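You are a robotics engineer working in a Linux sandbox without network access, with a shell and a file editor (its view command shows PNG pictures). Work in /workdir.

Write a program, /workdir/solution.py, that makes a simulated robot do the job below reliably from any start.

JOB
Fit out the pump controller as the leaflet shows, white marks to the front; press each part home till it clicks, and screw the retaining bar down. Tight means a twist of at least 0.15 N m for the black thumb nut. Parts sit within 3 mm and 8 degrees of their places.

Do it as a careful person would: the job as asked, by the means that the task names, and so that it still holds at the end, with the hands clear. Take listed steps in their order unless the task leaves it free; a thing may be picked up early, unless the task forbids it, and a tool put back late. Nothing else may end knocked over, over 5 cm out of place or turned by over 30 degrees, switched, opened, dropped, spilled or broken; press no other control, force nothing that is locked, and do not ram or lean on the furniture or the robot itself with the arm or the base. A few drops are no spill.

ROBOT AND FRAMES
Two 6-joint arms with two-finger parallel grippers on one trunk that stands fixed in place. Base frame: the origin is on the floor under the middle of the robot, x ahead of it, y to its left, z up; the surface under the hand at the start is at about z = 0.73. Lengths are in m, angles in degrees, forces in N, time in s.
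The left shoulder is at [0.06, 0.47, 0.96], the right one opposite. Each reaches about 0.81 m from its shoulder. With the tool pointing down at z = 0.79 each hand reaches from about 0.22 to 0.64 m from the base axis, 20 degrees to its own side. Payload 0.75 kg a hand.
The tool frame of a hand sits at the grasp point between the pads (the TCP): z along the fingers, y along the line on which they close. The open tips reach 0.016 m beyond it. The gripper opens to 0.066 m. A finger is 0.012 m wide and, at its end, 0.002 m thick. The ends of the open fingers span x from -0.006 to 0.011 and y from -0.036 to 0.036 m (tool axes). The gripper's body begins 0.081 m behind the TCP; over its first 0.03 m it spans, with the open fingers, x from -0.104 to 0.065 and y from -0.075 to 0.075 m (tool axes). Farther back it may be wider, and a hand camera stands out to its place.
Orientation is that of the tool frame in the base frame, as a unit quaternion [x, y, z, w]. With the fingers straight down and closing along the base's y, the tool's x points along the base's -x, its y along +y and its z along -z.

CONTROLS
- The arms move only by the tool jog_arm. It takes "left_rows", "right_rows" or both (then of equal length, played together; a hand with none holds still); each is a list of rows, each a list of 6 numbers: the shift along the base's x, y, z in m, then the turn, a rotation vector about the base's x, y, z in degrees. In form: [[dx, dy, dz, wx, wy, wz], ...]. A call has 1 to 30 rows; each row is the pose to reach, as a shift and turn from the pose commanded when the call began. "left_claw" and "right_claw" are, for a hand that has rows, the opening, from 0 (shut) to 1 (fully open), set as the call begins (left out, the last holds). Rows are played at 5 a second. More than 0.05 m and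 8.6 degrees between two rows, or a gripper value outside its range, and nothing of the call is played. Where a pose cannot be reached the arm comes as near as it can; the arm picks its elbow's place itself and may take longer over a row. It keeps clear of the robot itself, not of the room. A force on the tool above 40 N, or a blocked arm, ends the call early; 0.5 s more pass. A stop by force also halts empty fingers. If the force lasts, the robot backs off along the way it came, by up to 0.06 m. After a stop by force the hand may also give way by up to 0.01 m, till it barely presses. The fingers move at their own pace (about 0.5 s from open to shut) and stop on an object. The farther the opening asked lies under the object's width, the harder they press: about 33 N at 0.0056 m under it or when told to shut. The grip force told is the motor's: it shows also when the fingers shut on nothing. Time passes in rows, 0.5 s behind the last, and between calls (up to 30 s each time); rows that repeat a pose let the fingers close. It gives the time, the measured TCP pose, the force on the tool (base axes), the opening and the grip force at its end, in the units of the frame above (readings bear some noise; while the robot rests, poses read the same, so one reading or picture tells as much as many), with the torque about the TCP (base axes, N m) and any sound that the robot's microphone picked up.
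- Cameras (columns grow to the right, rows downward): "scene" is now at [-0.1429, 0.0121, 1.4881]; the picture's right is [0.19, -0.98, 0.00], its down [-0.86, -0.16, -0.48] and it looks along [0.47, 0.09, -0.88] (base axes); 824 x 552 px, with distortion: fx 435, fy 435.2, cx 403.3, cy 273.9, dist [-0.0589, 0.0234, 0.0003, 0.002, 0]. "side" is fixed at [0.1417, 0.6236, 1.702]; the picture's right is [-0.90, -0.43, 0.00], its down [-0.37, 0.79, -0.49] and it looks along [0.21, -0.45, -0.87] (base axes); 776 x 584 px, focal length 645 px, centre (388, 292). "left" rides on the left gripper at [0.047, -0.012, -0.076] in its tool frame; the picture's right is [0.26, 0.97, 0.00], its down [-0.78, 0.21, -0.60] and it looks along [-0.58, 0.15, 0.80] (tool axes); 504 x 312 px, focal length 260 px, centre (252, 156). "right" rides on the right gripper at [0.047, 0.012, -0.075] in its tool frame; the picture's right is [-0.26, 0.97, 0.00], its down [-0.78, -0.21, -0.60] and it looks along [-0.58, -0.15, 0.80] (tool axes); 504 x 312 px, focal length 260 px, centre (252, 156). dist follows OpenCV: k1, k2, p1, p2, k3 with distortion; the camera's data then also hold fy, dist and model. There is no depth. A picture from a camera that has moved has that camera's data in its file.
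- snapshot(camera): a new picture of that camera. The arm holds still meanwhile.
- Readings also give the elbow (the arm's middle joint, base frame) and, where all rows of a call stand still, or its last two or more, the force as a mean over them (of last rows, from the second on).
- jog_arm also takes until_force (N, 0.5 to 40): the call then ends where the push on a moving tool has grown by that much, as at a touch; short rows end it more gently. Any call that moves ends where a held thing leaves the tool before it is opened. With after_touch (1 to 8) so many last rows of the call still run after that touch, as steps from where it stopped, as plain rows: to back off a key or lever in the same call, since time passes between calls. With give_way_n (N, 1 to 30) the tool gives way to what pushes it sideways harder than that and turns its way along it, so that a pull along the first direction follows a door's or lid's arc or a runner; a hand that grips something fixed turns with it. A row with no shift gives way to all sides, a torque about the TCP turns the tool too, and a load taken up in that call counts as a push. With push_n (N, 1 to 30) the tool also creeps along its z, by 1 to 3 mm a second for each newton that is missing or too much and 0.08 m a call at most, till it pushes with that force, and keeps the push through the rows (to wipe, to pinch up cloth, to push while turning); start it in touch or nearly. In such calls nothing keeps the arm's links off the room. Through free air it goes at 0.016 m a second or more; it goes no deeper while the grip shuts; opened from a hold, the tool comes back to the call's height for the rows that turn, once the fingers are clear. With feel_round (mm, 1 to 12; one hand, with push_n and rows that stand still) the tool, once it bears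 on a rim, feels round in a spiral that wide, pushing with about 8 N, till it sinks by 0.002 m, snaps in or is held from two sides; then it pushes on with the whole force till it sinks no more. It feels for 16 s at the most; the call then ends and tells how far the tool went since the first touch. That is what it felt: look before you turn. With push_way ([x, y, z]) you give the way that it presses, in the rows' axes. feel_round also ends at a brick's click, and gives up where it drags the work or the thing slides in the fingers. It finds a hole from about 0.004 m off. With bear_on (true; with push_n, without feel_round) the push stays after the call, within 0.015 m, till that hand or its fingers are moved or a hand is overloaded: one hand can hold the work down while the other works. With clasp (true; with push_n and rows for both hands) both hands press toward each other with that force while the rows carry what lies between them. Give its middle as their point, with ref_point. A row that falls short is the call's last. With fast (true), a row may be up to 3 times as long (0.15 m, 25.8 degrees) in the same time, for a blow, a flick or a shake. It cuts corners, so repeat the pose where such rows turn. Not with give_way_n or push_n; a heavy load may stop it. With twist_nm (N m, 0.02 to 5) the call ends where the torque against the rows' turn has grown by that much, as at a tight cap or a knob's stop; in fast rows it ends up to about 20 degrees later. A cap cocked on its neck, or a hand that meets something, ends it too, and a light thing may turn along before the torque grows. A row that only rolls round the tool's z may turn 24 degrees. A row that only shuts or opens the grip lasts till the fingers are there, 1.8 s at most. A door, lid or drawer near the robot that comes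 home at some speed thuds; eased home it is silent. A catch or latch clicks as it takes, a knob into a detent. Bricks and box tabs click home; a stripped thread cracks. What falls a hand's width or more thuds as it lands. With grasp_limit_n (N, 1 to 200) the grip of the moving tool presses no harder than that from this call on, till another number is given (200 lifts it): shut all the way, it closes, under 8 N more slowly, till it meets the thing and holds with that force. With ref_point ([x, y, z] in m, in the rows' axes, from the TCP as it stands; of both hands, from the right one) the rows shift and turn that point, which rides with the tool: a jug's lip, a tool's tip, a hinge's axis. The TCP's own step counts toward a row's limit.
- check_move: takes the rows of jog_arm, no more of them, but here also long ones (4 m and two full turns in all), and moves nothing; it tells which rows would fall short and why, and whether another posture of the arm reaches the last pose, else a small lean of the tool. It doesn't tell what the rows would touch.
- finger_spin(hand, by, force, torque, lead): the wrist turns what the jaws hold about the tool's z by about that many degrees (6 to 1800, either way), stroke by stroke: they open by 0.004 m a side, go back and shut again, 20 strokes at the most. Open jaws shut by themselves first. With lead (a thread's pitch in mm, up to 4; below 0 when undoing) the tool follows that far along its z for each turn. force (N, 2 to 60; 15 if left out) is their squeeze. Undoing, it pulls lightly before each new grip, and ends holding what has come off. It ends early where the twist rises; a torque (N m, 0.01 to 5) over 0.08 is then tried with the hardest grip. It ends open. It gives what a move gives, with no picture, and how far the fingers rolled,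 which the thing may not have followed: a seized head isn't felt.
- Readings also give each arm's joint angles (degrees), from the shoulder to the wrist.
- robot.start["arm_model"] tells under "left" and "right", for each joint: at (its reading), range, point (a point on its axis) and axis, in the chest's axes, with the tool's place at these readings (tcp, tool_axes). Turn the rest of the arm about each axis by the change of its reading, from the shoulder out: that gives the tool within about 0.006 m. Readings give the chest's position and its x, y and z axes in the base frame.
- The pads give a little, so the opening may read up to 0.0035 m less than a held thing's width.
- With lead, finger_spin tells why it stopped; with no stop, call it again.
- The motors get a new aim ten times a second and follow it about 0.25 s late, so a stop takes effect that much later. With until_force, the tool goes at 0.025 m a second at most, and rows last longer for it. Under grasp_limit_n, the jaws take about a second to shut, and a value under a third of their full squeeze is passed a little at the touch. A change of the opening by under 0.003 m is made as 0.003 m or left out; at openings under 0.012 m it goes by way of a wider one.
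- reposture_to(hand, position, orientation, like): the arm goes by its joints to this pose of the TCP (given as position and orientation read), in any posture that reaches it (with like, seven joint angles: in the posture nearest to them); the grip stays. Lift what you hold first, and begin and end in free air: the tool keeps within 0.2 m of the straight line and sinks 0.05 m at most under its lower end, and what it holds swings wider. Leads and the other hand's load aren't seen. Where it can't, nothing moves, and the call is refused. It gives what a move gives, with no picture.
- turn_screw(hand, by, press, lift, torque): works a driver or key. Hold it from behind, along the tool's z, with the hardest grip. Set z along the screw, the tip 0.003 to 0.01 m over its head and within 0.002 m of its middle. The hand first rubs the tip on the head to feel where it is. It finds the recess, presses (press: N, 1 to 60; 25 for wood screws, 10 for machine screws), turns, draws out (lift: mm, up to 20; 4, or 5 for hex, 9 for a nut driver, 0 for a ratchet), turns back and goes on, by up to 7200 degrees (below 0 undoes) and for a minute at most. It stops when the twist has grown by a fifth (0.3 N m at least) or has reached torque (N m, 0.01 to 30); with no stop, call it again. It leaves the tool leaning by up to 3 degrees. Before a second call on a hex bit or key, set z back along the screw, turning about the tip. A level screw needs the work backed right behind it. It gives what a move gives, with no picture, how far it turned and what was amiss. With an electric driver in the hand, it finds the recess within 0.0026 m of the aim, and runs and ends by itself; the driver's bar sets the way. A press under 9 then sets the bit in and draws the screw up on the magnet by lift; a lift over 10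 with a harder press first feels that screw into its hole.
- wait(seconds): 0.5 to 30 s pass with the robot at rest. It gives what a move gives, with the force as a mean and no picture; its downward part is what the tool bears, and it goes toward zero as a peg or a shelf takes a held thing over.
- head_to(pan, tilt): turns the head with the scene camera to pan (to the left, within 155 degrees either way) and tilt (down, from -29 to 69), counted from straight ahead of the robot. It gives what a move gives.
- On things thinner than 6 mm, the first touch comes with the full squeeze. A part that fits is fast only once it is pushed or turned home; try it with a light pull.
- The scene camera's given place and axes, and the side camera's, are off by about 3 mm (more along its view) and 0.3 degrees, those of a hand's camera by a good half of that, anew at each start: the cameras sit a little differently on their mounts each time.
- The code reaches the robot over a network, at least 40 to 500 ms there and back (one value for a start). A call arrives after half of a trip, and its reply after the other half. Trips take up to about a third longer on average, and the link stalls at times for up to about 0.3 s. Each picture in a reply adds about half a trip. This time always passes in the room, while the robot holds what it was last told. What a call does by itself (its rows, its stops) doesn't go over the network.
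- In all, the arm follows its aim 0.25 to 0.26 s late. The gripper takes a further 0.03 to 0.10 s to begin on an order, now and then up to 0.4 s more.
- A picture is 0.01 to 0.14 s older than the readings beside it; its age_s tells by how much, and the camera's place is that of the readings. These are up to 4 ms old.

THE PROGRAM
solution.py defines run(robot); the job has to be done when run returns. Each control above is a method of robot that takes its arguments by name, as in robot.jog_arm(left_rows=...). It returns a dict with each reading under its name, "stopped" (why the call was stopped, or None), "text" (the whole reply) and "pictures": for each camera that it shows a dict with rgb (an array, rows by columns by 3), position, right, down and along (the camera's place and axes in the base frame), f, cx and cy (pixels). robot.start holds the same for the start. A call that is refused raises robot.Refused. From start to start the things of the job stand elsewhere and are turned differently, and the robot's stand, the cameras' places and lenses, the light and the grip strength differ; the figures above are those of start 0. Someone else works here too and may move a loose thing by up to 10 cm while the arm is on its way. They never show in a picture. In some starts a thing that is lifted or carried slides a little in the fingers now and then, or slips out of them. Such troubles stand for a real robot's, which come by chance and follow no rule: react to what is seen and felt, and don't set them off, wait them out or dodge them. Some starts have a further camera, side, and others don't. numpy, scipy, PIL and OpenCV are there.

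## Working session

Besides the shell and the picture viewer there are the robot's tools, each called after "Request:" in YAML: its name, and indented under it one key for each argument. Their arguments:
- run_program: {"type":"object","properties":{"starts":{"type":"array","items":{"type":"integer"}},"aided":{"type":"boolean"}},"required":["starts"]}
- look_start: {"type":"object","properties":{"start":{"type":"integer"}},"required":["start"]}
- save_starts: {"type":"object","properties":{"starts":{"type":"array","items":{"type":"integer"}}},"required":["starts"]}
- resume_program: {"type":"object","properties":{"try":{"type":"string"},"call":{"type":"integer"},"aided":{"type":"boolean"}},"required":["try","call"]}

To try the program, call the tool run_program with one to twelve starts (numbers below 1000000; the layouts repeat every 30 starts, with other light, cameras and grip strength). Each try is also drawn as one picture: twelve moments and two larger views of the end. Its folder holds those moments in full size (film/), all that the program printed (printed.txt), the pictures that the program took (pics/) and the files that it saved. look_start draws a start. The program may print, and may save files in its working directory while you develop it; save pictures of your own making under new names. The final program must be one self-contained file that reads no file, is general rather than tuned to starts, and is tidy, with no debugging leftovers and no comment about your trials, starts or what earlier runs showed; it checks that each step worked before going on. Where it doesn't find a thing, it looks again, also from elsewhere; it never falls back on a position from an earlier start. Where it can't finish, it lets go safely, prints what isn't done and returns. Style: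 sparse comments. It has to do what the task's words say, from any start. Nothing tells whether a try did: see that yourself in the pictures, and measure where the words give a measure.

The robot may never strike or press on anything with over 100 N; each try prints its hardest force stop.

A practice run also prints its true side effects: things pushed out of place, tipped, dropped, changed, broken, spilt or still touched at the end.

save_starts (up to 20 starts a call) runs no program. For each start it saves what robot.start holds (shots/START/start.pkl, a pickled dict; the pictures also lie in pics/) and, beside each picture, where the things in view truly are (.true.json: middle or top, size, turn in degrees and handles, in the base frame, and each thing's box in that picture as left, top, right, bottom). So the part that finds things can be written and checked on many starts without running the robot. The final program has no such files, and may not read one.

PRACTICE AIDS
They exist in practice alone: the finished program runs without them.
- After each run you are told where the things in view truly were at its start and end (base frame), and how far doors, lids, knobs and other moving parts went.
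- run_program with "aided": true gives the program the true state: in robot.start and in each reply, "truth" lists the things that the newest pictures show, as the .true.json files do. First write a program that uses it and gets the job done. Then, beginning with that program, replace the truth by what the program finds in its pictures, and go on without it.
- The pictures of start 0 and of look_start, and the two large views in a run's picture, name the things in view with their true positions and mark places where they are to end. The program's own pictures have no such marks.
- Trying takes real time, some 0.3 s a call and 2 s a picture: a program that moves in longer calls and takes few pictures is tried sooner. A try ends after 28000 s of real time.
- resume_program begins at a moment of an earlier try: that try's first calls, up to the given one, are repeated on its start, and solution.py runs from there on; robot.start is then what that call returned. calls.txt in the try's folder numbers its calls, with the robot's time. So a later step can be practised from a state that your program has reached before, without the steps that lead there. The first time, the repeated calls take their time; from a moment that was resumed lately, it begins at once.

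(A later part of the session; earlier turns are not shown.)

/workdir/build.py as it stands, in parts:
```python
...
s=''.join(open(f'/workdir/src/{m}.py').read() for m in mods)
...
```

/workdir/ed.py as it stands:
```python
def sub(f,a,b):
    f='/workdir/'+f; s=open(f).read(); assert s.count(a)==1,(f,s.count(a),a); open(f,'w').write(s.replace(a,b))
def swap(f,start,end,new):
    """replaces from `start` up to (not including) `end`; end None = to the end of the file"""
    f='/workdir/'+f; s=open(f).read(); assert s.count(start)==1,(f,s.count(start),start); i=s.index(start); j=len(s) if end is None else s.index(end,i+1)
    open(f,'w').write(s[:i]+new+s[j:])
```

```bash
cd /workdir && ls && grep -n "owner" -r src x/*.py *.py | grep -v "^solution.py" | head -20 && sed -n 1,200p src/solids.py
```

```text
ba.py
ba2.py
blob.py
build.py
calls.py
crop.py
crops.py
devlib.py
devlib_hook.py
ed.py
explore_lib.py
lg.py
mont.py
old
ortho.py
pics
pv.py
refine.py
runs
shots
solution.py
src
start0
stats.py
t.py
t1.py
t10.py
t11.py
t12.py
t13.py
t14.py
t15.py
t16.py
t17.py
t18.py
t19.py
t2.py
t20.py
t21.py
t22.py
t23.py
t24.py
t25.py
t26.py
t27.py
t28.py
t29.py
t3.py
t30.py
t31.py
t32.py
t33.py
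t34.py
t35.py
t36.py
t37.py
t38.py
t4.py
t5.py
t6.py
t7.py
t8.py
t9.py
table.txt
tabulate.py
tplan.py
treg.py
tstroke.py
v
views.py
x
src/solids.py:55:        self.ends, self.along, self.weights, self.owner = rows[:, :2].astype(int), rows[:, 2], rows[:, 3], rows[:, 4].astype(int)
t23.py:16:        m=(M.ends[e.index]==key).all(1); own=M.owner[e.index][m][0]; mid=p.pixels(apply(T,M.solids[own].corners.mean(0)*MM))


class Solid:
    """The convex hull of some corners (mm); weight tells how much its edges count in a fit."""

    def __init__(self, corners, colour, weight=1.):
        self.corners, self.colour, self.weight = np.asarray(corners, float), np.array(colour, float), weight
        hull = ConvexHull(self.corners)
        faces = hull.equations * [1, 1, 1, -1]
        kind = (faces[:, :3] @ faces[:, :3].T > .9999).argmax(1)
        self.planes = faces[np.unique(kind)]
        self.edges = [np.delete(s, k) for i, s in enumerate(hull.simplices) for k, j in enumerate(hull.neighbors[i])
                      if j > i and kind[i] != kind[j]]


def prism(outline, z0, z1, colour, weight=1.):
    return Solid([(x, y, z) for z in (z0, z1) for x, y in outline], colour, weight)


def oblong(x0, x1, y0, y1):
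    return [(x0, y0), (x1, y0), (x1, y1), (x0, y1)]


def box(x0, x1, y0, y1, z0, z1, colour, weight=1.):
    return prism(oblong(x0, x1, y0, y1), z0, z1, colour, weight)


def disc(x, y, r, n):
    a = np.arange(n) * 2 * np.pi / n
    return np.c_[x + r * np.cos(a), y + r * np.sin(a)]


def ring(outer, inner, z0, z1, colour, weight=1.):
    return [prism([outer[i - 1], outer[i], inner[i], inner[i - 1]], z0, z1, colour, weight) for i in range(len(outer))]


class Model:
    """Solids given in mm, kept in m, with points along their edges."""

    def __init__(self, solids, spacing=1.5):
        self.solids = solids
        most = max(len(s.planes) for s in solids)
        self.planes = np.array([np.vstack([s.planes] + [s.planes[:1]] * (most - len(s.planes))) for s in solids]) * [1, 1, 1, .001]
        self.low = np.array([s.corners.min(0) for s in solids]) / 1000
        self.high = np.array([s.corners.max(0) for s in solids]) / 1000
        self.colours = np.array([s.colour for s in solids])
        self.corners = np.vstack([s.corners for s in solids]) / 1000
        first = np.cumsum([0] + [len(s.corners) for s in solids])
        rows = []
        for k, s in enumerate(solids):
            for a, b in s.edges if s.weight else ():
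                n = int(np.linalg.norm(s.corners[a] - s.corners[b]) / spacing)
                rows += [(a + first[k], b + first[k], (i + .5) / n, s.weight, k) for i in range(n)]
        rows = np.array(rows).reshape(-1, 5)
        self.ends, self.along, self.weights, self.owner = rows[:, :2].astype(int), rows[:, 2], rows[:, 3], rows[:, 4].astype(int)
        a, b = self.corners[self.ends[:, 0]], self.corners[self.ends[:, 1]]
        self.points, self.tangents = a + (b - a) * self.along[:, None], unit(b - a)

    def cast(self, origin, rays):
        """Distance, solid and face normal of the first thing each ray meets."""
        depth, which, normal = np.full(len(rays), np.inf), np.full(len(rays), -1), np.zeros((len(rays), 3))
        step = 1 / np.where(np.abs(rays) < 1e-9, 1e-9, rays).astype('f4')
        near, far = np.float32(0), np.float32(np.inf)
        for k in range(3):
            a = np.outer(step[:, k], (self.low[:, k] - origin[k]).astype('f4'))
            b = np.outer(step[:, k], (self.high[:, k] - origin[k]).astype('f4'))
            near, far = np.maximum(near, np.minimum(a, b)), np.minimum(far, np.maximum(a, b))
        i, j = np.nonzero(near <= far)
        rate = np.einsum('nfk,nk->nf', self.planes[j, :, :3], rays[i])
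        rate[np.abs(rate) < 1e-12] = 1e-12
        t = (self.planes[..., 3] - self.planes[..., :3] @ origin)[j] / rate
        enter = np.where(rate < 0, t, -np.inf)
        face, t0 = enter.argmax(1), enter.max(1)
        hit = np.flatnonzero((t0 < np.where(rate > 0, t, np.inf).min(1)) & (t0 > 0))
        hit = hit[np.argsort(-t0[hit])]
        depth[i[hit]], which[i[hit]], normal[i[hit]] = t0[hit], j[hit], self.planes[j[hit], face[hit], :3]
        return depth, which, normal

    def distance(self, points, within):
        """A lower bound of each point's distance to the model, below zero inside it."""
        p = points.reshape(-1, 3)
        d = np.full(len(p), within)
        x, y, z = np.ascontiguousarray(p.T)
        for k in np.flatnonzero(np.all((self.low < p.max(0) + within) & (self.high > p.min(0) - within), 1)):
            low, high = self.low[k] - within, self.high[k] + within
            i = np.flatnonzero((z < high[2]) & (y > low[1]) & (y < high[1]) & (x > low[0]) & (x < high[0]))
            d[i] = np.minimum(d[i], (self.planes[k, :, :3] @ p[i].T - self.planes[k, :, 3:]).max(0))
        return d.reshape(points.shape[:-1])

    def skin(self, spacing):
        """Points about this far apart (mm) on the model's surface."""
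        points = [self.corners]
        for s in self.solids:
            for a, b, c in s.corners[ConvexHull(s.corners).simplices]:
                n = int(max(norm(a - b), norm(b - c), norm(c - a)) / spacing * 2) + 1
                u, v = grid(np.arange(n + 1), np.arange(n + 1))
                points.append((a + np.outer(u, b - a) / n + np.outer(v, c - a) / n)[u + v <= n] * MM)
        points = np.vstack(points)
        points = points[self.distance(points, MM) > -.1 * MM]
        outermost = points[np.argsort(-norm(points - points.mean(0)))]
        return outermost[np.unique(np.floor(outermost / (spacing * MM)), axis=0, return_index=True)[1]]


class Picture:
    def __init__(self, data):
        self.rgb = np.asarray(data['rgb'])[..., :3]
        self.told = pose(data['position'], Rotation.from_matrix(np.array([data['right'], data['down'], data['along']]).T).as_matrix())
        self.f = np.array([data['f'], data.get('fy', data['f'])])
        self.centre = np.array([data['cx'], data['cy']]) - .5
        self.dist = np.asarray(data.get('dist', np.zeros(5)), float)
        self.size = np.array(self.rgb.shape[1::-1])
        self.tone = cv2.GaussianBlur(np.sqrt(self.rgb.astype('f4') + 6) * 16, (0, 0), .6)
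        self.hidden = np.zeros(self.rgb.shape[:2], bool)
        self.blurs = {}
        self.near_bias = 0  # above zero, near edges count more than far ones

    def blurred(self, width):
        if width not in self.blurs:
            self.blurs[width] = cv2.GaussianBlur(self.tone, (0, 0), width)
        return self.blurs[width]

    def cover(self, model, T, margin):
        """The pixels that a model takes up, widened by a margin."""
        mask = np.zeros(self.rgb.shape[:2], 'u1')
        for s in model.solids:
            px = np.clip(self.pixels(apply(T, s.corners * MM)), -2e4, 2e4)
            cv2.fillConvexPoly(mask, cv2.convexHull(np.rint(px * 16).astype('i4')), 1, shift=4)
        return cv2.dilate(mask, cv2.getStructuringElement(cv2.MORPH_ELLIPSE, (2 * margin + 1,) * 2)) > 0

    def warp(self, u):
        k1, k2, p1, p2, k3 = self.dist
        x, y = u[..., 0], u[..., 1]
        r = np.minimum(x * x + y * y, 2.5)
        g = 1 + r * (k1 + r * (k2 + r * k3))
        return np.stack([x * g + 2 * p1 * x * y + p2 * (r + 2 * x * x), y * g + p1 * (r + 2 * y * y) + 2 * p2 * x * y], -1)

    def pixels(self, q):
        """Pixels of points given in the camera's own axes."""
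        u = q[..., :2] / np.maximum(q[..., 2:], 1e-4)
        return (self.warp(u) if self.dist.any() else u) * self.f + self.centre

    def rays(self, px):
        goal = u = (np.asarray(px, float) - self.centre) / self.f
        for _ in range(8 * int(self.dist.any())):
            u = u + goal - self.warp(u)
        return unit(np.concatenate([u, np.ones_like(u[..., :1])], -1))

    def shows(self, px, margin=2):
        inside = np.all((px > margin) & (px < self.size - 1 - margin), -1)
        at = np.clip(np.rint(px), 0, self.size - 1).astype(int)
        return inside & ~self.hidden[at[..., 1], at[..., 0]]

    def sample(self, px, image=None):
        image = self.tone if image is None else image
        flat = np.asarray(px, 'f4').reshape(-1, 2)
        rows = np.vstack([flat, np.zeros((-len(flat) % 256 or 256, 2), 'f4')]).reshape(-1, 256, 2)
        got = cv2.remap(image, rows, None, cv2.INTER_LINEAR, borderMode=cv2.BORDER_REPLICATE)
        return got.reshape(-1, *image.shape[2:])[:len(flat)].reshape(np.shape(px)[:-1] + image.shape[2:])


def trace(things, rays):
    """Casts camera rays at (model, pose in the camera) pairs: depth, colour, normal, thing."""
    depth, colour = np.full(len(rays), np.inf), np.full((len(rays), 3), np.nan)
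    normal, thing = np.zeros((len(rays), 3)), np.full(len(rays), -1)
    for k, (model, T) in enumerate(things):
        d, which, n = model.cast(inv(T)[:3, 3], rays @ T[:3, :3])
        m = d < depth
        depth[m], colour[m], normal[m], thing[m] = d[m], model.colours[which[m]], n[m] @ T[:3, :3].T, k
    return depth, colour, normal, thing


class Outline:
    """The visible edge points of the first of some things, with the colour step across each."""

    def __init__(self, pic, things, most=900):
        model, T = things[0]
        q = apply(T, model.points)
        px = pic.pixels(q)
        way = pic.pixels(q + model.tangents @ T[:3, :3].T * .001) - px
        length = norm(way)
        i = np.flatnonzero((q[:, 2] > .02) & pic.shows(px, 3) & (length > 1e-3))
        share, extent = np.cumsum(length[i] * np.sqrt(model.weights[i])), length ** pic.near_bias
        extent *= len(i) / (extent[i].sum() + 1e-9)
        if len(i) > 3 * most:
            i, extent = i[np.unique(np.searchsorted(share, np.linspace(0, share[-1], 3 * most)))], np.ones(len(px))
        across = way[i, ::-1] * [1, -1] / length[i, None]
        d, c, n, _ = (v.reshape(2, len(i), *v.shape[1:]) for v in trace(things, pic.rays(np.vstack([px[i] - .25 * across, px[i] + .25 * across]))))
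        far = norm(q[i])
        slack = .0006 + far * .004
        seen = (d.min(0) > far - slack) & (d.min(0) < far + 2 * slack)
        step = np.sqrt(c[1] + 6) * 16 - np.sqrt(c[0] + 6) * 16
        same = norm(step) < 1
        seen &= ~(same & (np.sum(n[0] * n[1], 1) > .8))
        self.index, self.px, self.across = i[seen], px[i][seen], across[seen]
        self.step, self.crease = np.nan_to_num(step[seen]), same[seen]
        self.points = model.points[self.index]
        self.weights = model.weights[self.index] * np.where(self.crease, .4, 1.) * extent[self.index]

    def response(self, slope):
        """How well colour slopes (points, ..., 3) suit the expected steps; hue counts more than brightness."""
```

```bash
cd /workdir && export OMP_NUM_THREADS=1 && python - <<'E'
from ed import sub
sub('src/solids.py', "(i + .5) / n, s.weight, k) for i in range(n)]", "(i + .5) / n, s.weight) for i in range(n)]")
sub('src/solids.py', "rows = np.array(rows).reshape(-1, 5)", "rows = np.array(rows).reshape(-1, 4)")
sub('src/solids.py', "self.ends, self.along, self.weights, self.owner = rows[:, :2].astype(int), rows[:, 2], rows[:, 3], rows[:, 4].astype(int)", "self.ends, self.along, self.weights = rows[:, :2].astype(int), rows[:, 2], rows[:, 3]")
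E
python build.py && wc -l solution.py && python -c "import solution" && cat src/main.py && cat x/full.py
```

```text
2153 lines
2153 solution.py


class Job(Finisher):
    """The steps of the leaflet."""

    def install(self, thing):
        """Brings a thing to its seat and makes it fast there, trying again where that fails."""
        fasten = {BAR: self.lies_home, NUT: self.screw_down}.get(thing.kind, self.press_home)
        arm, troubles = None, 0
        for attempt in range(16):
            try:
                arm = arm if thing.placed else self.place(thing, attempt)
                if thing.placed and fasten(arm, thing):
                    thing.pose, thing.placed, thing.done = thing.seat, True, True
                    return self.rebuild()
                thing.placed = False
            except Lost:
                pass
            except (Trouble, self.robot.Refused):
                troubles += 1
                if troubles > 4:
                    raise
                thing.rough |= not thing.placed
                self.recover()
        raise Trouble('the %s did not go in' % thing.name)

    def place(self, thing, attempt):
        """One try at getting a thing into its socket or slot, or onto its studs; gives the arm."""
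        insert = self.onto_studs if thing.kind.drop else self.into_slot if thing.kind.racked else self.into_socket
        arm = self.fetch(thing)
        arm.clicks = 0
        try:
            entered = insert(arm, pose(rng.normal(size=3) * [1, 1, 0] * .6 * MM * (attempt > 1) - thing.drift))
        except Lost:  # it may have fallen into its place
            entered, thing.pose = True, thing.seat
        if entered:
            self.release(arm, thing, thing.kind.opening(arm.width), .03)
            arm.settle(arm.tool, 0, 1)
            thing.placed = True
            return arm
        thing.shunned.append((arm, self.over(arm, 0)))
        thing.drift = thing.kind.racked * np.r_[np.clip(self.aside(arm) / 2, [-.0015, -.003], [.0015, .003]), 0]
        self.lift_off(arm)
        if attempt % 4 == 3:
            thing.votes *= 0
            self.put_away(arm)
            self.recover()

    def lift_off(self, arm):
        entry = arm.thing.kind.entry
        arm.glide(shifted(arm.tool, Z * (entry + .012 - min(self.height(arm), entry))), step=4)
        self.study(arm)

    def back_off(self):
        """Raises the hand in use a little."""
        if self.busy:
            self.busy.glide(shifted(self.busy.tool, Z * .03))

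    def recover(self):
        """Gets the arms out of the way and makes sure where the frame stands."""
        with contextlib.suppress(Trouble, Lost, self.robot.Refused):
            self.back_off()
            self.overview(15)

    def put_away(self, arm):
        """Sets the held thing down at a free place."""
        planner = Planner(self, arm.thing)
        places = planner.places(600)
        costs = planner.rate(places, np.arange(len(planner.holds)) == len(planner.holds) - 1, 50, FALL)[:, planner.arms.index(arm), -1]
        for k in np.argsort(costs)[:5]:
            if arm.thing and np.isfinite(costs[k]):
                with contextlib.suppress(Trouble, Lost):
                    self.set_down(arm, places[k])

    def work(self):
        self.set_up()
        for thing in sorted(self.things, key=lambda t: t.sure):
            if not thing.stands:
                with contextlib.suppress(Trouble):
                    self.find(thing)
        for thing in self.things:
            self.install(thing)

    def clear_hands(self):
        if self.busy and self.busy.thing:
            self.put_away(self.busy)
        with contextlib.suppress(Trouble, Lost, self.robot.Refused):
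            self.use(None)
        with contextlib.suppress(Lost, self.robot.Refused):
            self.back_off()


def run(robot):
    job = Job(robot)
    try:
        job.work()
    except (Trouble, robot.Refused) as trouble:
        print('Stopped: %s.' % trouble)
    job.clear_hands()
    left = [thing.name for thing in job.things if not thing.done]
    print('Not done: %s.' % ', '.join(left) if left else 'All parts are fitted and both nuts are tight.')
def run(robot):
    b=None
    try:
        b=begin(robot,Job)
        if not BLOB:
            for t in sorted(b.things,key=lambda t:t.sure):
                if not t.stands:
                    with contextlib.suppress(Trouble): b.find(t)
            checkpoint(b,'surveyed')
        for t in b.things:
            if not t.done: b.install(t)
    except Trouble as e: log('FAILED',e)
    except Enough: log('FAILED time')
    except Exception: log('CRASH',traceback.format_exc()[-700:].replace('\n','|'))
    try: b.clear_hands()
    except Enough: pass
    except Trouble as e: log('FAILED',e)
    except Exception: log('CRASH',traceback.format_exc()[-700:].replace('\n','|'))
    end(); print('not done',[t.name for t in b.things if not t.done][:1])
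```

Request:
run_program:
  starts: [132,133,134,135,136,137,138,139,140,141,142,143]

```text
start 132: the program ran to its end; ended at 1510 s after 684 calls; force stops 0; side effects: none; picture: runs/065_start132/film.png
truly, at the start (base frame, m): retaining bar middle [0.287, 0.36, 0.756], turned -90.0 degrees; red plug-in card middle [0.417, 0.314, 0.793], turned -90.0 degrees; yellow plug-in card middle [0.417, 0.449, 0.793], turned -90.0 degrees; blue plug-in card middle [0.417, 0.361, 0.793], turned 90.0 degrees; black plug-in card middle [0.417, 0.269, 0.793], turned -90.0 degrees; orange plug-in card middle [0.417, 0.404, 0.793], turned -90.0 degrees; supply module middle [0.288, -0.332, 0.76], turned -83.0 degrees; amber relay middle [0.412, -0.19, 0.75], turned -26.0 degrees; amber relay middle [0.376, -0.252, 0.762], turned 104.0 degrees; green terminal plug middle [0.259, -0.114, 0.748], turned -35.0 degrees; grey terminal plug middle [0.247, -0.072, 0.748], turned -155.0 degrees; black thumb nut middle [0.418, -0.285, 0.747], turned -65.0 degrees; black thumb nut middle [0.256, -0.258, 0.747], turned 153.0 degrees; controller frame middle [0.392, 0.05, 0.807], turned -90.0 degrees; controller kit board middle [0.362, 0.05, 0.745], turned -90.0 degrees; controller leaflet middle [0.707, 0.278, 0.863], turned -90.0 degrees
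truly, at the end (base frame, m): retaining bar middle [0.431, 0.113, 0.859], turned -90.0 degrees; red plug-in card middle [0.392, 0.177, 0.819], turned -90.0 degrees; yellow plug-in card middle [0.392, 0.145, 0.819], turned -90.0 degrees; blue plug-in card middle [0.393, 0.113, 0.819], turned -90.0 degrees; black plug-in card middle [0.392, 0.081, 0.819], turned -90.0 degrees; orange plug-in card middle [0.392, 0.049, 0.819], turned -90.0 degrees; supply module middle [0.42, -0.031, 0.798], turned -90.0 degrees; amber relay middle [0.444, -0.093, 0.788], turned -89.0 degrees; amber relay middle [0.392, -0.093, 0.788], turned -90.0 degrees; green terminal plug middle [0.337, -0.026, 0.779], turned -90.0 degrees; grey terminal plug middle [0.337, -0.086, 0.779], turned -91.0 degrees; black thumb nut middle [0.431, 0.205, 0.87], turned -92.0 degrees; black thumb nut middle [0.43, 0.021, 0.87], turned 137.0 degrees
All parts are fitted and both nuts are tight.

start 133: the program ran to its end; ended at 1551 s after 752 calls; force stops 0; side effects: none; picture: runs/065_start133/film.png
truly, at the start (base frame, m): retaining bar middle [0.287, 0.41, 0.756], turned -90.0 degrees; red plug-in card middle [0.417, 0.364, 0.793], turned -90.0 degrees; yellow plug-in card middle [0.417, 0.499, 0.793], turned -90.0 degrees; blue plug-in card middle [0.417, 0.411, 0.793], turned 90.0 degrees; black plug-in card middle [0.417, 0.319, 0.793], turned -90.0 degrees; orange plug-in card middle [0.417, 0.454, 0.793], turned -90.0 degrees; supply module middle [0.41, -0.366, 0.756], turned -90.0 degrees; amber relay middle [0.453, -0.245, 0.75], turned 71.0 degrees; amber relay middle [0.268, -0.098, 0.75], turned 105.0 degrees; green terminal plug middle [0.251,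 0.014, 0.748], turned 15.0 degrees; grey terminal plug middle [0.27, -0.215, 0.748], turned -23.0 degrees; black thumb nut middle [0.337, -0.147, 0.747], turned 81.0 degrees; black thumb nut middle [0.33, -0.219, 0.747], turned 29.0 degrees; controller frame middle [0.392, 0.1, 0.807], turned -90.0 degrees; controller kit board middle [0.362, 0.1, 0.745], turned -90.0 degrees; controller leaflet middle [0.707, 0.328, 0.863], turned -90.0 degrees
truly, at the end (base frame, m): retaining bar middle [0.43, 0.165, 0.859], turned -91.0 degrees; red plug-in card middle [0.392, 0.228, 0.819], turned -90.0 degrees; yellow plug-in card middle [0.392, 0.196, 0.819], turned -90.0 degrees; blue plug-in card middle [0.392, 0.164, 0.819], turned -90.0 degrees; black plug-in card middle [0.392, 0.132, 0.819], turned -90.0 degrees; orange plug-in card middle [0.392, 0.1, 0.819], turned -90.0 degrees; supply module middle [0.42, 0.02, 0.798], turned -90.0 degrees; amber relay middle [0.392, -0.042, 0.788], turned -90.0 degrees; amber relay middle [0.444, -0.042, 0.788], turned -90.0 degrees; green terminal plug middle [0.337, 0.025, 0.779], turned -90.0 degrees; grey terminal plug middle [0.337, -0.035, 0.779], turned -90.0 degrees; black thumb nut middle [0.43, 0.072, 0.87], turned 60.0 degrees; black thumb nut middle [0.43, 0.256, 0.87], turned 11.0 degrees
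All parts are fitted and both nuts are tight.

start 134: the program ran to its end; ended at 1085 s after 494 calls; force stops 0; side effects: none; picture: runs/065_start134/film.png
truly, at the start (base frame, m): retaining bar middle [0.287, 0.51, 0.756], turned -90.0 degrees; red plug-in card middle [0.417, 0.464, 0.793], turned -90.0 degrees; yellow plug-in card middle [0.417, 0.599, 0.793], turned -90.0 degrees; blue plug-in card middle [0.417, 0.511, 0.793], turned 90.0 degrees; black plug-in card middle [0.417, 0.419, 0.793], turned -90.0 degrees; orange plug-in card middle [0.417, 0.554, 0.793], turned -90.0 degrees; supply module middle [0.521, -0.164, 0.76], turned 19.0 degrees; amber relay middle [0.243, 0.06, 0.75], turned 96.0 degrees; amber relay middle [0.42, -0.076, 0.75], turned 25.0 degrees; green terminal plug middle [0.271, 0.001, 0.748], turned 29.0 degrees; grey terminal plug middle [0.298, -0.091, 0.748], turned 40.0 degrees; black thumb nut middle [0.354, -0.06, 0.747], turned 69.0 degrees; black thumb nut middle [0.436, -0.003, 0.747], turned -154.0 degrees; controller frame middle [0.392, 0.2, 0.807], turned -90.0 degrees; controller kit board middle [0.362, 0.2, 0.745], turned -90.0 degrees
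truly, at the end (base frame, m): retaining bar middle [0.244, 0.531, 0.755], turned -142.0 degrees; red plug-in card middle [0.392, 0.328, 0.819], turned -90.0 degrees; yellow plug-in card middle [0.392, 0.296, 0.819], turned -90.0 degrees; blue plug-in card middle [0.392, 0.264, 0.819], turned -90.0 degrees; black plug-in card middle [0.392, 0.232, 0.819], turned -90.0 degrees; orange plug-in card middle [0.392, 0.2, 0.819], turned -90.0 degrees; supply module middle [0.42, 0.12, 0.798], turned -90.0 degrees; amber relay middle [0.392, 0.058, 0.788], turned -90.0 degrees; amber relay middle [0.444, 0.058, 0.788], turned -90.0 degrees; green terminal plug middle [0.337, 0.125, 0.78], turned -90.0 degrees; grey terminal plug middle [0.337, 0.065, 0.779], turned -90.0 degrees; black thumb nut middle [0.354, -0.06, 0.747], turned 69.0 degrees; black thumb nut middle [0.436, -0.003, 0.747], turned -154.0 degrees; controller frame middle [0.392, 0.2, 0.807], turned -90.0 degrees; controller kit board middle [0.362, 0.2, 0.745], turned -90.0 degrees
Stopped: no way was found to bring the retaining bar to its place.
Not done: retaining bar, left thumb nut, right thumb nut.

start 135: the program ran to its end; ended at 1689 s after 856 calls; force stops 1, the hardest at 40 N; side effects: none; picture: runs/065_start135/film.png
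truly, at the start (base frame, m): retaining bar middle [0.287, 0.46, 0.756], turned -90.0 degrees; red plug-in card middle [0.417, 0.414, 0.793], turned -90.0 degrees; yellow plug-in card middle [0.417, 0.549, 0.793], turned -90.0 degrees; blue plug-in card middle [0.417, 0.461, 0.793], turned 90.0 degrees; black plug-in card middle [0.417, 0.369, 0.793], turned -90.0 degrees; orange plug-in card middle [0.417, 0.504, 0.793], turned -90.0 degrees; supply module middle [0.45, -0.287, 0.76], turned -79.0 degrees; amber relay middle [0.452, -0.085, 0.762], turned -90.0 degrees; amber relay middle [0.371, -0.192, 0.75], turned -104.0 degrees; green terminal plug middle [0.241, -0.043, 0.748], turned 20.0 degrees; grey terminal plug middle [0.329, -0.097, 0.748], turned -103.0 degrees; black thumb nut middle [0.258, -0.126, 0.747], turned -143.0 degrees; black thumb nut middle [0.389, -0.053, 0.747], turned 2.0 degrees; controller frame middle [0.392, 0.15, 0.807], turned -90.0 degrees; controller kit board middle [0.362, 0.15, 0.745], turned -90.0 degrees; controller leaflet middle [0.707, 0.378, 0.863], turned -90.0 degrees
truly, at the end (base frame, m): retaining bar middle [0.429, 0.214, 0.859], turned -90.0 degrees; red plug-in card middle [0.39, 0.278, 0.819], turned -90.0 degrees; yellow plug-in card middle [0.39, 0.246, 0.819], turned -89.0 degrees; blue plug-in card middle [0.391, 0.214, 0.819], turned -89.0 degrees; black plug-in card middle [0.391, 0.182, 0.819], turned -90.0 degrees; orange plug-in card middle [0.391, 0.15, 0.819], turned -90.0 degrees; supply module middle [0.42, 0.07, 0.798], turned -89.0 degrees; amber relay middle [0.392, 0.008, 0.787], turned -89.0 degrees; amber relay middle [0.444, 0.008, 0.788], turned -90.0 degrees; green terminal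 plug middle [0.337, 0.075, 0.779], turned -89.0 degrees; grey terminal plug middle [0.337, 0.014, 0.779], turned -90.0 degrees; black thumb nut middle [0.43, 0.122, 0.87], turned -157.0 degrees; black thumb nut middle [0.428, 0.306, 0.87], turned -52.0 degrees; controller frame middle [0.391, 0.15, 0.807], turned -90.0 degrees
All parts are fitted and both nuts are tight.

start 136: the program ran to its end; ended at 1407 s after 722 calls; force stops 0; side effects: none; picture: runs/065_start136/film.png
truly, at the start (base frame, m): retaining bar middle [0.287, 0.41, 0.756], turned -90.0 degrees; red plug-in card middle [0.417, 0.364, 0.793], turned -90.0 degrees; yellow plug-in card middle [0.417, 0.499, 0.793], turned -90.0 degrees; blue plug-in card middle [0.417, 0.411, 0.793], turned 90.0 degrees; black plug-in card middle [0.417, 0.319, 0.793], turned -90.0 degrees; orange plug-in card middle [0.417, 0.454, 0.793], turned -90.0 degrees; supply module middle [0.362, -0.36, 0.756], turned -90.0 degrees; amber relay middle [0.399, -0.211, 0.75], turned -150.0 degrees; amber relay middle [0.26, -0.208, 0.75], turned -7.0 degrees; green terminal plug middle [0.339, -0.166, 0.748], turned -155.0 degrees; grey terminal plug middle [0.326, -0.228, 0.748], turned 100.0 degrees; black thumb nut middle [0.342, -0.122, 0.747], turned -174.0 degrees; black thumb nut middle [0.244, 0.024, 0.747], turned 99.0 degrees; controller frame middle [0.392, 0.1, 0.807], turned -90.0 degrees; controller kit board middle [0.362, 0.1, 0.745], turned -90.0 degrees; controller leaflet middle [0.707, 0.328, 0.863], turned -90.0 degrees
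truly, at the end (base frame, m): retaining bar middle [0.429, 0.165, 0.859], turned -90.0 degrees; red plug-in card middle [0.391, 0.228, 0.819], turned -90.0 degrees; yellow plug-in card middle [0.391, 0.196, 0.819], turned -90.0 degrees; blue plug-in card middle [0.391, 0.164, 0.819], turned -90.0 degrees; black plug-in card middle [0.391, 0.132, 0.819], turned -90.0 degrees; orange plug-in card middle [0.392, 0.1, 0.819], turned -90.0 degrees; supply module middle [0.419, 0.021, 0.798], turned -90.0 degrees; amber relay middle [0.392, -0.041, 0.788], turned -90.0 degrees; amber relay middle [0.444, -0.041, 0.788], turned -90.0 degrees; green terminal plug middle [0.336, 0.025, 0.779], turned -90.0 degrees; grey terminal plug middle [0.337, -0.035, 0.779], turned -90.0 degrees; black thumb nut middle [0.429, 0.257, 0.87], turned 165.0 degrees; black thumb nut middle [0.429, 0.073, 0.87], turned 78.0 degrees
All parts are fitted and both nuts are tight.

start 137: the program ran to its end; ended at 1670 s after 809 calls; force stops 2, the hardest at 42 N; side effects: none; picture: runs/065_start137/film.png
truly, at the start (base frame, m): retaining bar middle [0.287, 0.46, 0.756], turned -90.0 degrees; red plug-in card middle [0.417, 0.414, 0.793], turned -90.0 degrees; yellow plug-in card middle [0.417, 0.549, 0.793], turned -90.0 degrees; blue plug-in card middle [0.417, 0.461, 0.793], turned 90.0 degrees; black plug-in card middle [0.417, 0.369, 0.793], turned -90.0 degrees; orange plug-in card middle [0.417, 0.504, 0.793], turned -90.0 degrees; supply module middle [0.359, -0.277, 0.76], turned -61.0 degrees; amber relay middle [0.298, -0.097, 0.75], turned 121.0 degrees; amber relay middle [0.254, -0.022, 0.75], turned 104.0 degrees; green terminal plug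 middle [0.338, -0.206, 0.748], turned -47.0 degrees; grey terminal plug middle [0.324, -0.161, 0.748], turned 24.0 degrees; black thumb nut middle [0.397, -0.168, 0.747], turned 49.0 degrees; black thumb nut middle [0.247, 0.039, 0.747], turned 156.0 degrees; controller frame middle [0.392, 0.15, 0.807], turned -90.0 degrees; controller kit board middle [0.362, 0.15, 0.745], turned -90.0 degrees
truly, at the end (base frame, m): retaining bar middle [0.43, 0.215, 0.859], turned 90.0 degrees; red plug-in card middle [0.391, 0.278, 0.819], turned -90.0 degrees; yellow plug-in card middle [0.391, 0.246, 0.819], turned -90.0 degrees; blue plug-in card middle [0.392, 0.214, 0.819], turned -90.0 degrees; black plug-in card middle [0.392, 0.182, 0.819], turned -90.0 degrees; orange plug-in card middle [0.392, 0.15, 0.819], turned -90.0 degrees; supply module middle [0.42, 0.07, 0.797], turned -89.0 degrees; amber relay middle [0.445, 0.008, 0.788], turned -90.0 degrees; amber relay middle [0.393, 0.008, 0.787], turned -90.0 degrees; green terminal plug middle [0.337, 0.074, 0.78], turned -89.0 degrees; grey terminal plug middle [0.338, 0.015, 0.779], turned -90.0 degrees; black thumb nut middle [0.429, 0.306, 0.87], turned 23.0 degrees; black thumb nut middle [0.43, 0.122, 0.87], turned 132.0 degrees
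All parts are fitted and both nuts are tight.

start 138: the program ran to its end; ended at 1815 s after 763 calls; force stops 0; side effects: none; picture: runs/065_start138/film.png
truly, at the start (base frame, m): retaining bar middle [0.287, 0.41, 0.756], turned -90.0 degrees; red plug-in card middle [0.417, 0.364, 0.793], turned -90.0 degrees; yellow plug-in card middle [0.417, 0.499, 0.793], turned -90.0 degrees; blue plug-in card middle [0.417, 0.411, 0.793], turned 90.0 degrees; black plug-in card middle [0.417, 0.319, 0.793], turned -90.0 degrees; orange plug-in card middle [0.417, 0.454, 0.793], turned -90.0 degrees; supply module middle [0.54, -0.261, 0.758], turned 0.0 degrees; amber relay middle [0.318, -0.13, 0.75], turned 170.0 degrees; amber relay middle [0.375, -0.252, 0.75], turned -43.0 degrees; green terminal plug middle [0.405, -0.171, 0.748], turned 37.0 degrees; grey terminal plug middle [0.282, 0.023, 0.748], turned 115.0 degrees; black thumb nut middle [0.327, -0.195, 0.747], turned 10.0 degrees; black thumb nut middle [0.252, -0.169, 0.747], turned -151.0 degrees; controller frame middle [0.392, 0.1, 0.807], turned -90.0 degrees; controller kit board middle [0.362, 0.1, 0.745], turned -90.0 degrees; controller leaflet middle [0.707, 0.328, 0.863], turned -90.0 degrees
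truly, at the end (base frame, m): retaining bar middle [0.431, 0.165, 0.859], turned 90.0 degrees; red plug-in card middle [0.391, 0.229, 0.819], turned -90.0 degrees; yellow plug-in card middle [0.392, 0.197, 0.819], turned -90.0 degrees; blue plug-in card middle [0.392, 0.165, 0.819], turned -90.0 degrees; black plug-in card middle [0.392, 0.133, 0.819], turned -90.0 degrees; orange plug-in card middle [0.392, 0.101, 0.819], turned -90.0 degrees; supply module middle [0.42, 0.021, 0.798], turned -90.0 degrees; amber relay middle [0.392, -0.042, 0.788], turned -90.0 degrees; amber relay middle [0.444, -0.041, 0.788], turned -89.0 degrees; green terminal plug middle [0.337, 0.025, 0.779], turned -90.0 degrees; grey terminal plug middle [0.337, -0.035, 0.779], turned -90.0 degrees; black thumb nut middle [0.43, 0.257, 0.87], turned -18.0 degrees; black thumb nut middle [0.43, 0.073, 0.87], turned -179.0 degrees
All parts are fitted and both nuts are tight.

start 139: the program ran to its end; ended at 1522 s after 704 calls; force stops 0; side effects: none; picture: runs/065_start139/film.png
truly, at the start (base frame, m): retaining bar middle [0.287, 0.31, 0.756], turned -90.0 degrees; red plug-in card middle [0.417, 0.264, 0.793], turned -90.0 degrees; yellow plug-in card middle [0.417, 0.399, 0.793], turned -90.0 degrees; blue plug-in card middle [0.417, 0.311, 0.793], turned 90.0 degrees; black plug-in card middle [0.417, 0.219, 0.793], turned -90.0 degrees; orange plug-in card middle [0.417, 0.354, 0.793], turned -90.0 degrees; supply module middle [0.371, -0.391, 0.76], turned 170.0 degrees; amber relay middle [0.327, -0.253, 0.75], turned 42.0 degrees; amber relay middle [0.432, -0.346, 0.75], turned 87.0 degrees; green terminal plug middle [0.375, -0.191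, 0.748], turned 165.0 degrees; grey terminal plug middle [0.329, -0.325, 0.748], turned -81.0 degrees; black thumb nut middle [0.251, -0.222, 0.747], turned 149.0 degrees; black thumb nut middle [0.248, -0.145, 0.747], turned -107.0 degrees; controller frame middle [0.392, 0.0, 0.807], turned -90.0 degrees; controller kit board middle [0.362, 0.0, 0.745], turned -90.0 degrees; controller leaflet middle [0.707, 0.228, 0.863], turned -90.0 degrees
truly, at the end (base frame, m): retaining bar middle [0.431, 0.064, 0.859], turned 90.0 degrees; red plug-in card middle [0.392, 0.127, 0.819], turned -90.0 degrees; yellow plug-in card middle [0.392, 0.095, 0.819], turned -90.0 degrees; blue plug-in card middle [0.392, 0.063, 0.819], turned -90.0 degrees; black plug-in card middle [0.392, 0.031, 0.819], turned -90.0 degrees; orange plug-in card middle [0.392, -0.001, 0.819], turned -90.0 degrees; supply module middle [0.42, -0.08, 0.798], turned -90.0 degrees; amber relay middle [0.444, -0.143, 0.787], turned -90.0 degrees; amber relay middle [0.392, -0.143, 0.788], turned -91.0 degrees; green terminal plug middle [0.337, -0.076, 0.779], turned -90.0 degrees; grey terminal plug middle [0.337, -0.135, 0.779], turned -90.0 degrees; black thumb nut middle [0.43, 0.156, 0.87], turned 135.0 degrees; black thumb nut middle [0.43, -0.028, 0.87], turned -141.0 degrees
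All parts are fitted and both nuts are tight.

start 140: the program ran to its end; ended at 1519 s after 731 calls; force stops 0; side effects: none; picture: runs/065_start140/film.png
truly, at the start (base frame, m): retaining bar middle [0.287, 0.31, 0.756], turned -90.0 degrees; red plug-in card middle [0.417, 0.264, 0.793], turned -90.0 degrees; yellow plug-in card middle [0.417, 0.399, 0.793], turned -90.0 degrees; blue plug-in card middle [0.417, 0.311, 0.793], turned 90.0 degrees; black plug-in card middle [0.417, 0.219, 0.793], turned -90.0 degrees; orange plug-in card middle [0.417, 0.354, 0.793], turned -90.0 degrees; supply module middle [0.491, -0.404, 0.76], turned -1.0 degrees; amber relay middle [0.414, -0.269, 0.75], turned -91.0 degrees; amber relay middle [0.297, -0.256, 0.75], turned 61.0 degrees; green terminal plug middle [0.253, -0.083, 0.748], turned 136.0 degrees; grey terminal plug middle [0.283, -0.308, 0.748], turned 124.0 degrees; black thumb nut middle [0.35, -0.253, 0.747], turned -55.0 degrees; black thumb nut middle [0.305, -0.21, 0.747], turned -30.0 degrees; controller frame middle [0.392, 0.0, 0.807], turned -90.0 degrees; controller kit board middle [0.362, 0.0, 0.745], turned -90.0 degrees; controller leaflet middle [0.707, 0.228, 0.863], turned -90.0 degrees
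truly, at the end (base frame, m): retaining bar middle [0.431, 0.065, 0.859], turned 90.0 degrees; red plug-in card middle [0.392, 0.128, 0.819], turned -90.0 degrees; yellow plug-in card middle [0.392, 0.096, 0.819], turned -90.0 degrees; blue plug-in card middle [0.392, 0.064, 0.819], turned -90.0 degrees; black plug-in card middle [0.392, 0.032, 0.819], turned -90.0 degrees; orange plug-in card middle [0.393, 0.0, 0.819], turned -90.0 degrees; supply module middle [0.421, -0.08, 0.798], turned -90.0 degrees; amber relay middle [0.393, -0.142, 0.788], turned -90.0 degrees; amber relay middle [0.445, -0.142, 0.788], turned -90.0 degrees; green terminal plug middle [0.338, -0.075, 0.779], turned -90.0 degrees; grey terminal plug middle [0.338, -0.135, 0.779], turned -90.0 degrees; black thumb nut middle [0.43, 0.157, 0.87], turned -88.0 degrees; black thumb nut middle [0.431, -0.027, 0.87], turned -40.0 degrees; controller frame middle [0.393, 0.0, 0.807], turned -90.0 degrees; controller kit board middle [0.362, 0.0, 0.745], turned -90.0 degrees; controller leaflet middle [0.707, 0.228, 0.863], turned -90.0 degrees
All parts are fitted and both nuts are tight.

start 141: the program ran to its end; ended at 2725 s after 1597 calls; force stops 0; side effects: none; picture: runs/065_start141/film.png
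truly, at the start (base frame, m): retaining bar middle [0.487, 0.31, 0.756], turned -90.0 degrees; red plug-in card middle [0.617, 0.264, 0.793], turned -90.0 degrees; yellow plug-in card middle [0.617, 0.399, 0.793], turned -90.0 degrees; blue plug-in card middle [0.617, 0.311, 0.793], turned 90.0 degrees; black plug-in card middle [0.617, 0.219, 0.793], turned -90.0 degrees; orange plug-in card middle [0.617, 0.354, 0.793], turned -90.0 degrees; supply module middle [0.47, -0.396, 0.76], turned -20.0 degrees; amber relay middle [0.474, -0.186, 0.75], turned -148.0 degrees; amber relay middle [0.556, -0.312, 0.75], turned -28.0 degrees; green terminal plug middle [0.454, -0.253, 0.748], turned -85.0 degrees; grey terminal plug middle [0.619, -0.252, 0.748], turned -180.0 degrees; black thumb nut middle [0.535, -0.247, 0.747], turned 45.0 degrees; black thumb nut middle [0.453, -0.033, 0.747], turned -101.0 degrees; controller kit board middle [0.562, 0.0, 0.745], turned -90.0 degrees; controller frame middle [0.592, 0.0, 0.807], turned -90.0 degrees
truly, at the end (base frame, m): retaining bar middle [0.634, 0.064, 0.859], turned -90.0 degrees; red plug-in card middle [0.595, 0.128, 0.819], turned -90.0 degrees; yellow plug-in card middle [0.595, 0.096, 0.819], turned -90.0 degrees; blue plug-in card middle [0.595, 0.064, 0.819], turned -90.0 degrees; black plug-in card middle [0.595, 0.032, 0.819], turned -90.0 degrees; orange plug-in card middle [0.595, -0.001, 0.819], turned -90.0 degrees; supply module middle [0.622, -0.08, 0.798], turned -91.0 degrees; amber relay middle [0.646, -0.143, 0.787], turned -89.0 degrees; amber relay middle [0.594, -0.143, 0.787], turned -90.0 degrees; green terminal plug middle [0.54, -0.075, 0.78], turned -90.0 degrees; grey terminal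 plug middle [0.539, -0.135, 0.779], turned -90.0 degrees; black thumb nut middle [0.634, 0.155, 0.87], turned -26.0 degrees; black thumb nut middle [0.633, -0.029, 0.87], turned -158.0 degrees
All parts are fitted and both nuts are tight.

start 142: the program ran to its end; ended at 1467 s after 732 calls; force stops 0; side effects: none; picture: runs/065_start142/film.png
truly, at the start (base frame, m): retaining bar middle [0.287, 0.41, 0.756], turned -90.0 degrees; red plug-in card middle [0.417, 0.364, 0.793], turned -90.0 degrees; yellow plug-in card middle [0.417, 0.499, 0.793], turned -90.0 degrees; blue plug-in card middle [0.417, 0.411, 0.793], turned 90.0 degrees; black plug-in card middle [0.417, 0.319, 0.793], turned -90.0 degrees; orange plug-in card middle [0.417, 0.454, 0.793], turned -90.0 degrees; supply module middle [0.422, -0.348, 0.759], turned -90.0 degrees; amber relay middle [0.322, -0.231, 0.75], turned -165.0 degrees; amber relay middle [0.313, -0.104, 0.75], turned 130.0 degrees; green terminal plug middle [0.399, -0.1, 0.748], turned 5.0 degrees; grey terminal plug middle [0.335, -0.159, 0.748], turned -171.0 degrees; black thumb nut middle [0.254, -0.083, 0.747], turned 167.0 degrees; black thumb nut middle [0.249, -0.145, 0.747], turned 154.0 degrees; controller frame middle [0.392, 0.1, 0.807], turned -90.0 degrees; controller kit board middle [0.362, 0.1, 0.745], turned -90.0 degrees; controller leaflet middle [0.707, 0.328, 0.863], turned -90.0 degrees
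truly, at the end (base frame, m): retaining bar middle [0.428, 0.165, 0.859], turned 90.0 degrees; red plug-in card middle [0.39, 0.228, 0.819], turned -89.0 degrees; yellow plug-in card middle [0.39, 0.196, 0.819], turned -89.0 degrees; blue plug-in card middle [0.39, 0.164, 0.819], turned -90.0 degrees; black plug-in card middle [0.39, 0.132, 0.819], turned -89.0 degrees; orange plug-in card middle [0.391, 0.1, 0.819], turned -89.0 degrees; supply module middle [0.42, 0.02, 0.798], turned -90.0 degrees; amber relay middle [0.444, -0.042, 0.787], turned -89.0 degrees; amber relay middle [0.392, -0.042, 0.788], turned -89.0 degrees; green terminal plug middle [0.337, 0.024, 0.779], turned -89.0 degrees; grey terminal plug middle [0.337, -0.036, 0.779], turned -89.0 degrees; black thumb nut middle [0.429, 0.072, 0.87], turned 144.0 degrees; black thumb nut middle [0.428, 0.256, 0.87], turned 136.0 degrees
All parts are fitted and both nuts are tight.

start 143: the program ran to its end; ended at 1346 s after 656 calls; force stops 0; side effects: none; picture: runs/065_start143/film.png
truly, at the start (base frame, m): retaining bar middle [0.287, 0.51, 0.756], turned -90.0 degrees; red plug-in card middle [0.417, 0.464, 0.793], turned -90.0 degrees; yellow plug-in card middle [0.417, 0.599, 0.793], turned -90.0 degrees; blue plug-in card middle [0.417, 0.511, 0.793], turned 90.0 degrees; black plug-in card middle [0.417, 0.419, 0.793], turned -90.0 degrees; orange plug-in card middle [0.417, 0.554, 0.793], turned -90.0 degrees; supply module middle [0.291, -0.221, 0.76], turned -35.0 degrees; amber relay middle [0.439, -0.037, 0.762], turned 39.0 degrees; amber relay middle [0.245, -0.102, 0.75], turned -49.0 degrees; green terminal plug middle [0.271, 0.054, 0.748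], turned 80.0 degrees; grey terminal plug middle [0.277, 0.134, 0.748], turned -48.0 degrees; black thumb nut middle [0.299, -0.086, 0.747], turned -32.0 degrees; black thumb nut middle [0.242, -0.038, 0.747], turned -143.0 degrees; controller frame middle [0.392, 0.2, 0.807], turned -90.0 degrees; controller kit board middle [0.362, 0.2, 0.745], turned -90.0 degrees; controller leaflet middle [0.707, 0.428, 0.863], turned -90.0 degrees
truly, at the end (base frame, m): retaining bar middle [0.43, 0.263, 0.859], turned -90.0 degrees; red plug-in card middle [0.391, 0.328, 0.819], turned -90.0 degrees; yellow plug-in card middle [0.392, 0.296, 0.819], turned -90.0 degrees; blue plug-in card middle [0.391, 0.264, 0.819], turned -90.0 degrees; black plug-in card middle [0.392, 0.232, 0.819], turned -90.0 degrees; orange plug-in card middle [0.391, 0.2, 0.819], turned -90.0 degrees; supply module middle [0.42, 0.12, 0.798], turned -90.0 degrees; amber relay middle [0.392, 0.059, 0.788], turned -90.0 degrees; amber relay middle [0.444, 0.058, 0.788], turned -90.0 degrees; green terminal plug middle [0.337, 0.125, 0.779], turned -90.0 degrees; grey terminal plug middle [0.337, 0.065, 0.779], turned -90.0 degrees; black thumb nut middle [0.43, 0.356, 0.87], turned -58.0 degrees; black thumb nut middle [0.43, 0.172, 0.87], turned -174.0 degrees; controller frame middle [0.392, 0.2, 0.807], turned -90.0 degrees; controller kit board middle [0.362, 0.2, 0.745], turned -90.0 degrees
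All parts are fitted and both nuts are tight.
```

```bash
cd /workdir && cp solution.py old/solution_065.py && cp -r src old/src_065 && ls runs/065_start134 && ls runs/065_start134/pics | tail -40 && tail -60 runs/065_start134/calls.txt | cut -c1-260
```

```text
calls.txt
film
film.png
pics
printed.txt
solution.py
476_left.json
476_left.png
480_left.json
480_left.png
483_left.json
483_left.png
485_left.json
485_left.png
492_left.json
492_left.png
495_left.json
495_left.png
505_scene.json
505_scene.png
508_left.json
508_left.png
510_left.json
510_left.png
512_left.json
512_left.png
514_left.json
514_left.png
523_scene.json
523_scene.png
526_left.json
526_left.png
528_left.json
528_left.png
530_left.json
530_left.png
532_left.json
532_left.png
535_scene.json
535_scene.png
537_left.json
537_left.png
540_scene.json
540_scene.png
542_left.json
542_left.png
435 945.7 s snapshot
436 950.6 s jog_arm
437 951.0 s snapshot
438 953.4 s jog_arm
439 954.5 s reposture_to
440 956.4 s jog_arm
441 957.6 s jog_arm
442 958.9 s jog_arm
443 961.1 s jog_arm
444 961.4 s snapshot
445 964.6 s jog_arm
446 966.8 s jog_arm
447 967.1 s snapshot
448 971.8 s jog_arm
449 978.7 s jog_arm
450 979.8 s reposture_to
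451 982.4 s jog_arm
452 985.8 s jog_arm
453 987.6 s jog_arm
454 989.5 s jog_arm
455 992.6 s jog_arm
456 992.9 s snapshot
457 996.0 s jog_arm
458 997.4 s jog_arm
459 997.9 s snapshot
460 1001.0 s jog_arm
461 1001.3 s snapshot
462 1004.4 s jog_arm
463 1004.7 s snapshot
464 1007.7 s jog_arm
465 1008.0 s snapshot
466 1020.2 s jog_arm
467 1023.2 s jog_arm
468 1024.3 s reposture_to
469 1026.9 s jog_arm
470 1030.4 s jog_arm
471 1032.2 s jog_arm
472 1034.0 s jog_arm
473 1037.0 s jog_arm
474 1037.2 s snapshot
475 1040.3 s jog_arm
476 1041.7 s jog_arm
477 1042.0 s snapshot
478 1045.0 s jog_arm
479 1045.3 s snapshot
480 1048.2 s jog_arm
481 1048.6 s snapshot
482 1051.6 s jog_arm
483 1051.9 s snapshot
484 1063.6 s jog_arm
485 1065.9 s jog_arm
486 1066.2 s snapshot
487 1069.7 s jog_arm
488 1070.0 s snapshot
489 1074.2 s jog_arm
490 1076.3 s jog_arm
491 1076.6 s snapshot
492 1079.8 s jog_arm
493 1080.2 s snapshot
494 1084.7 s jog_arm
```

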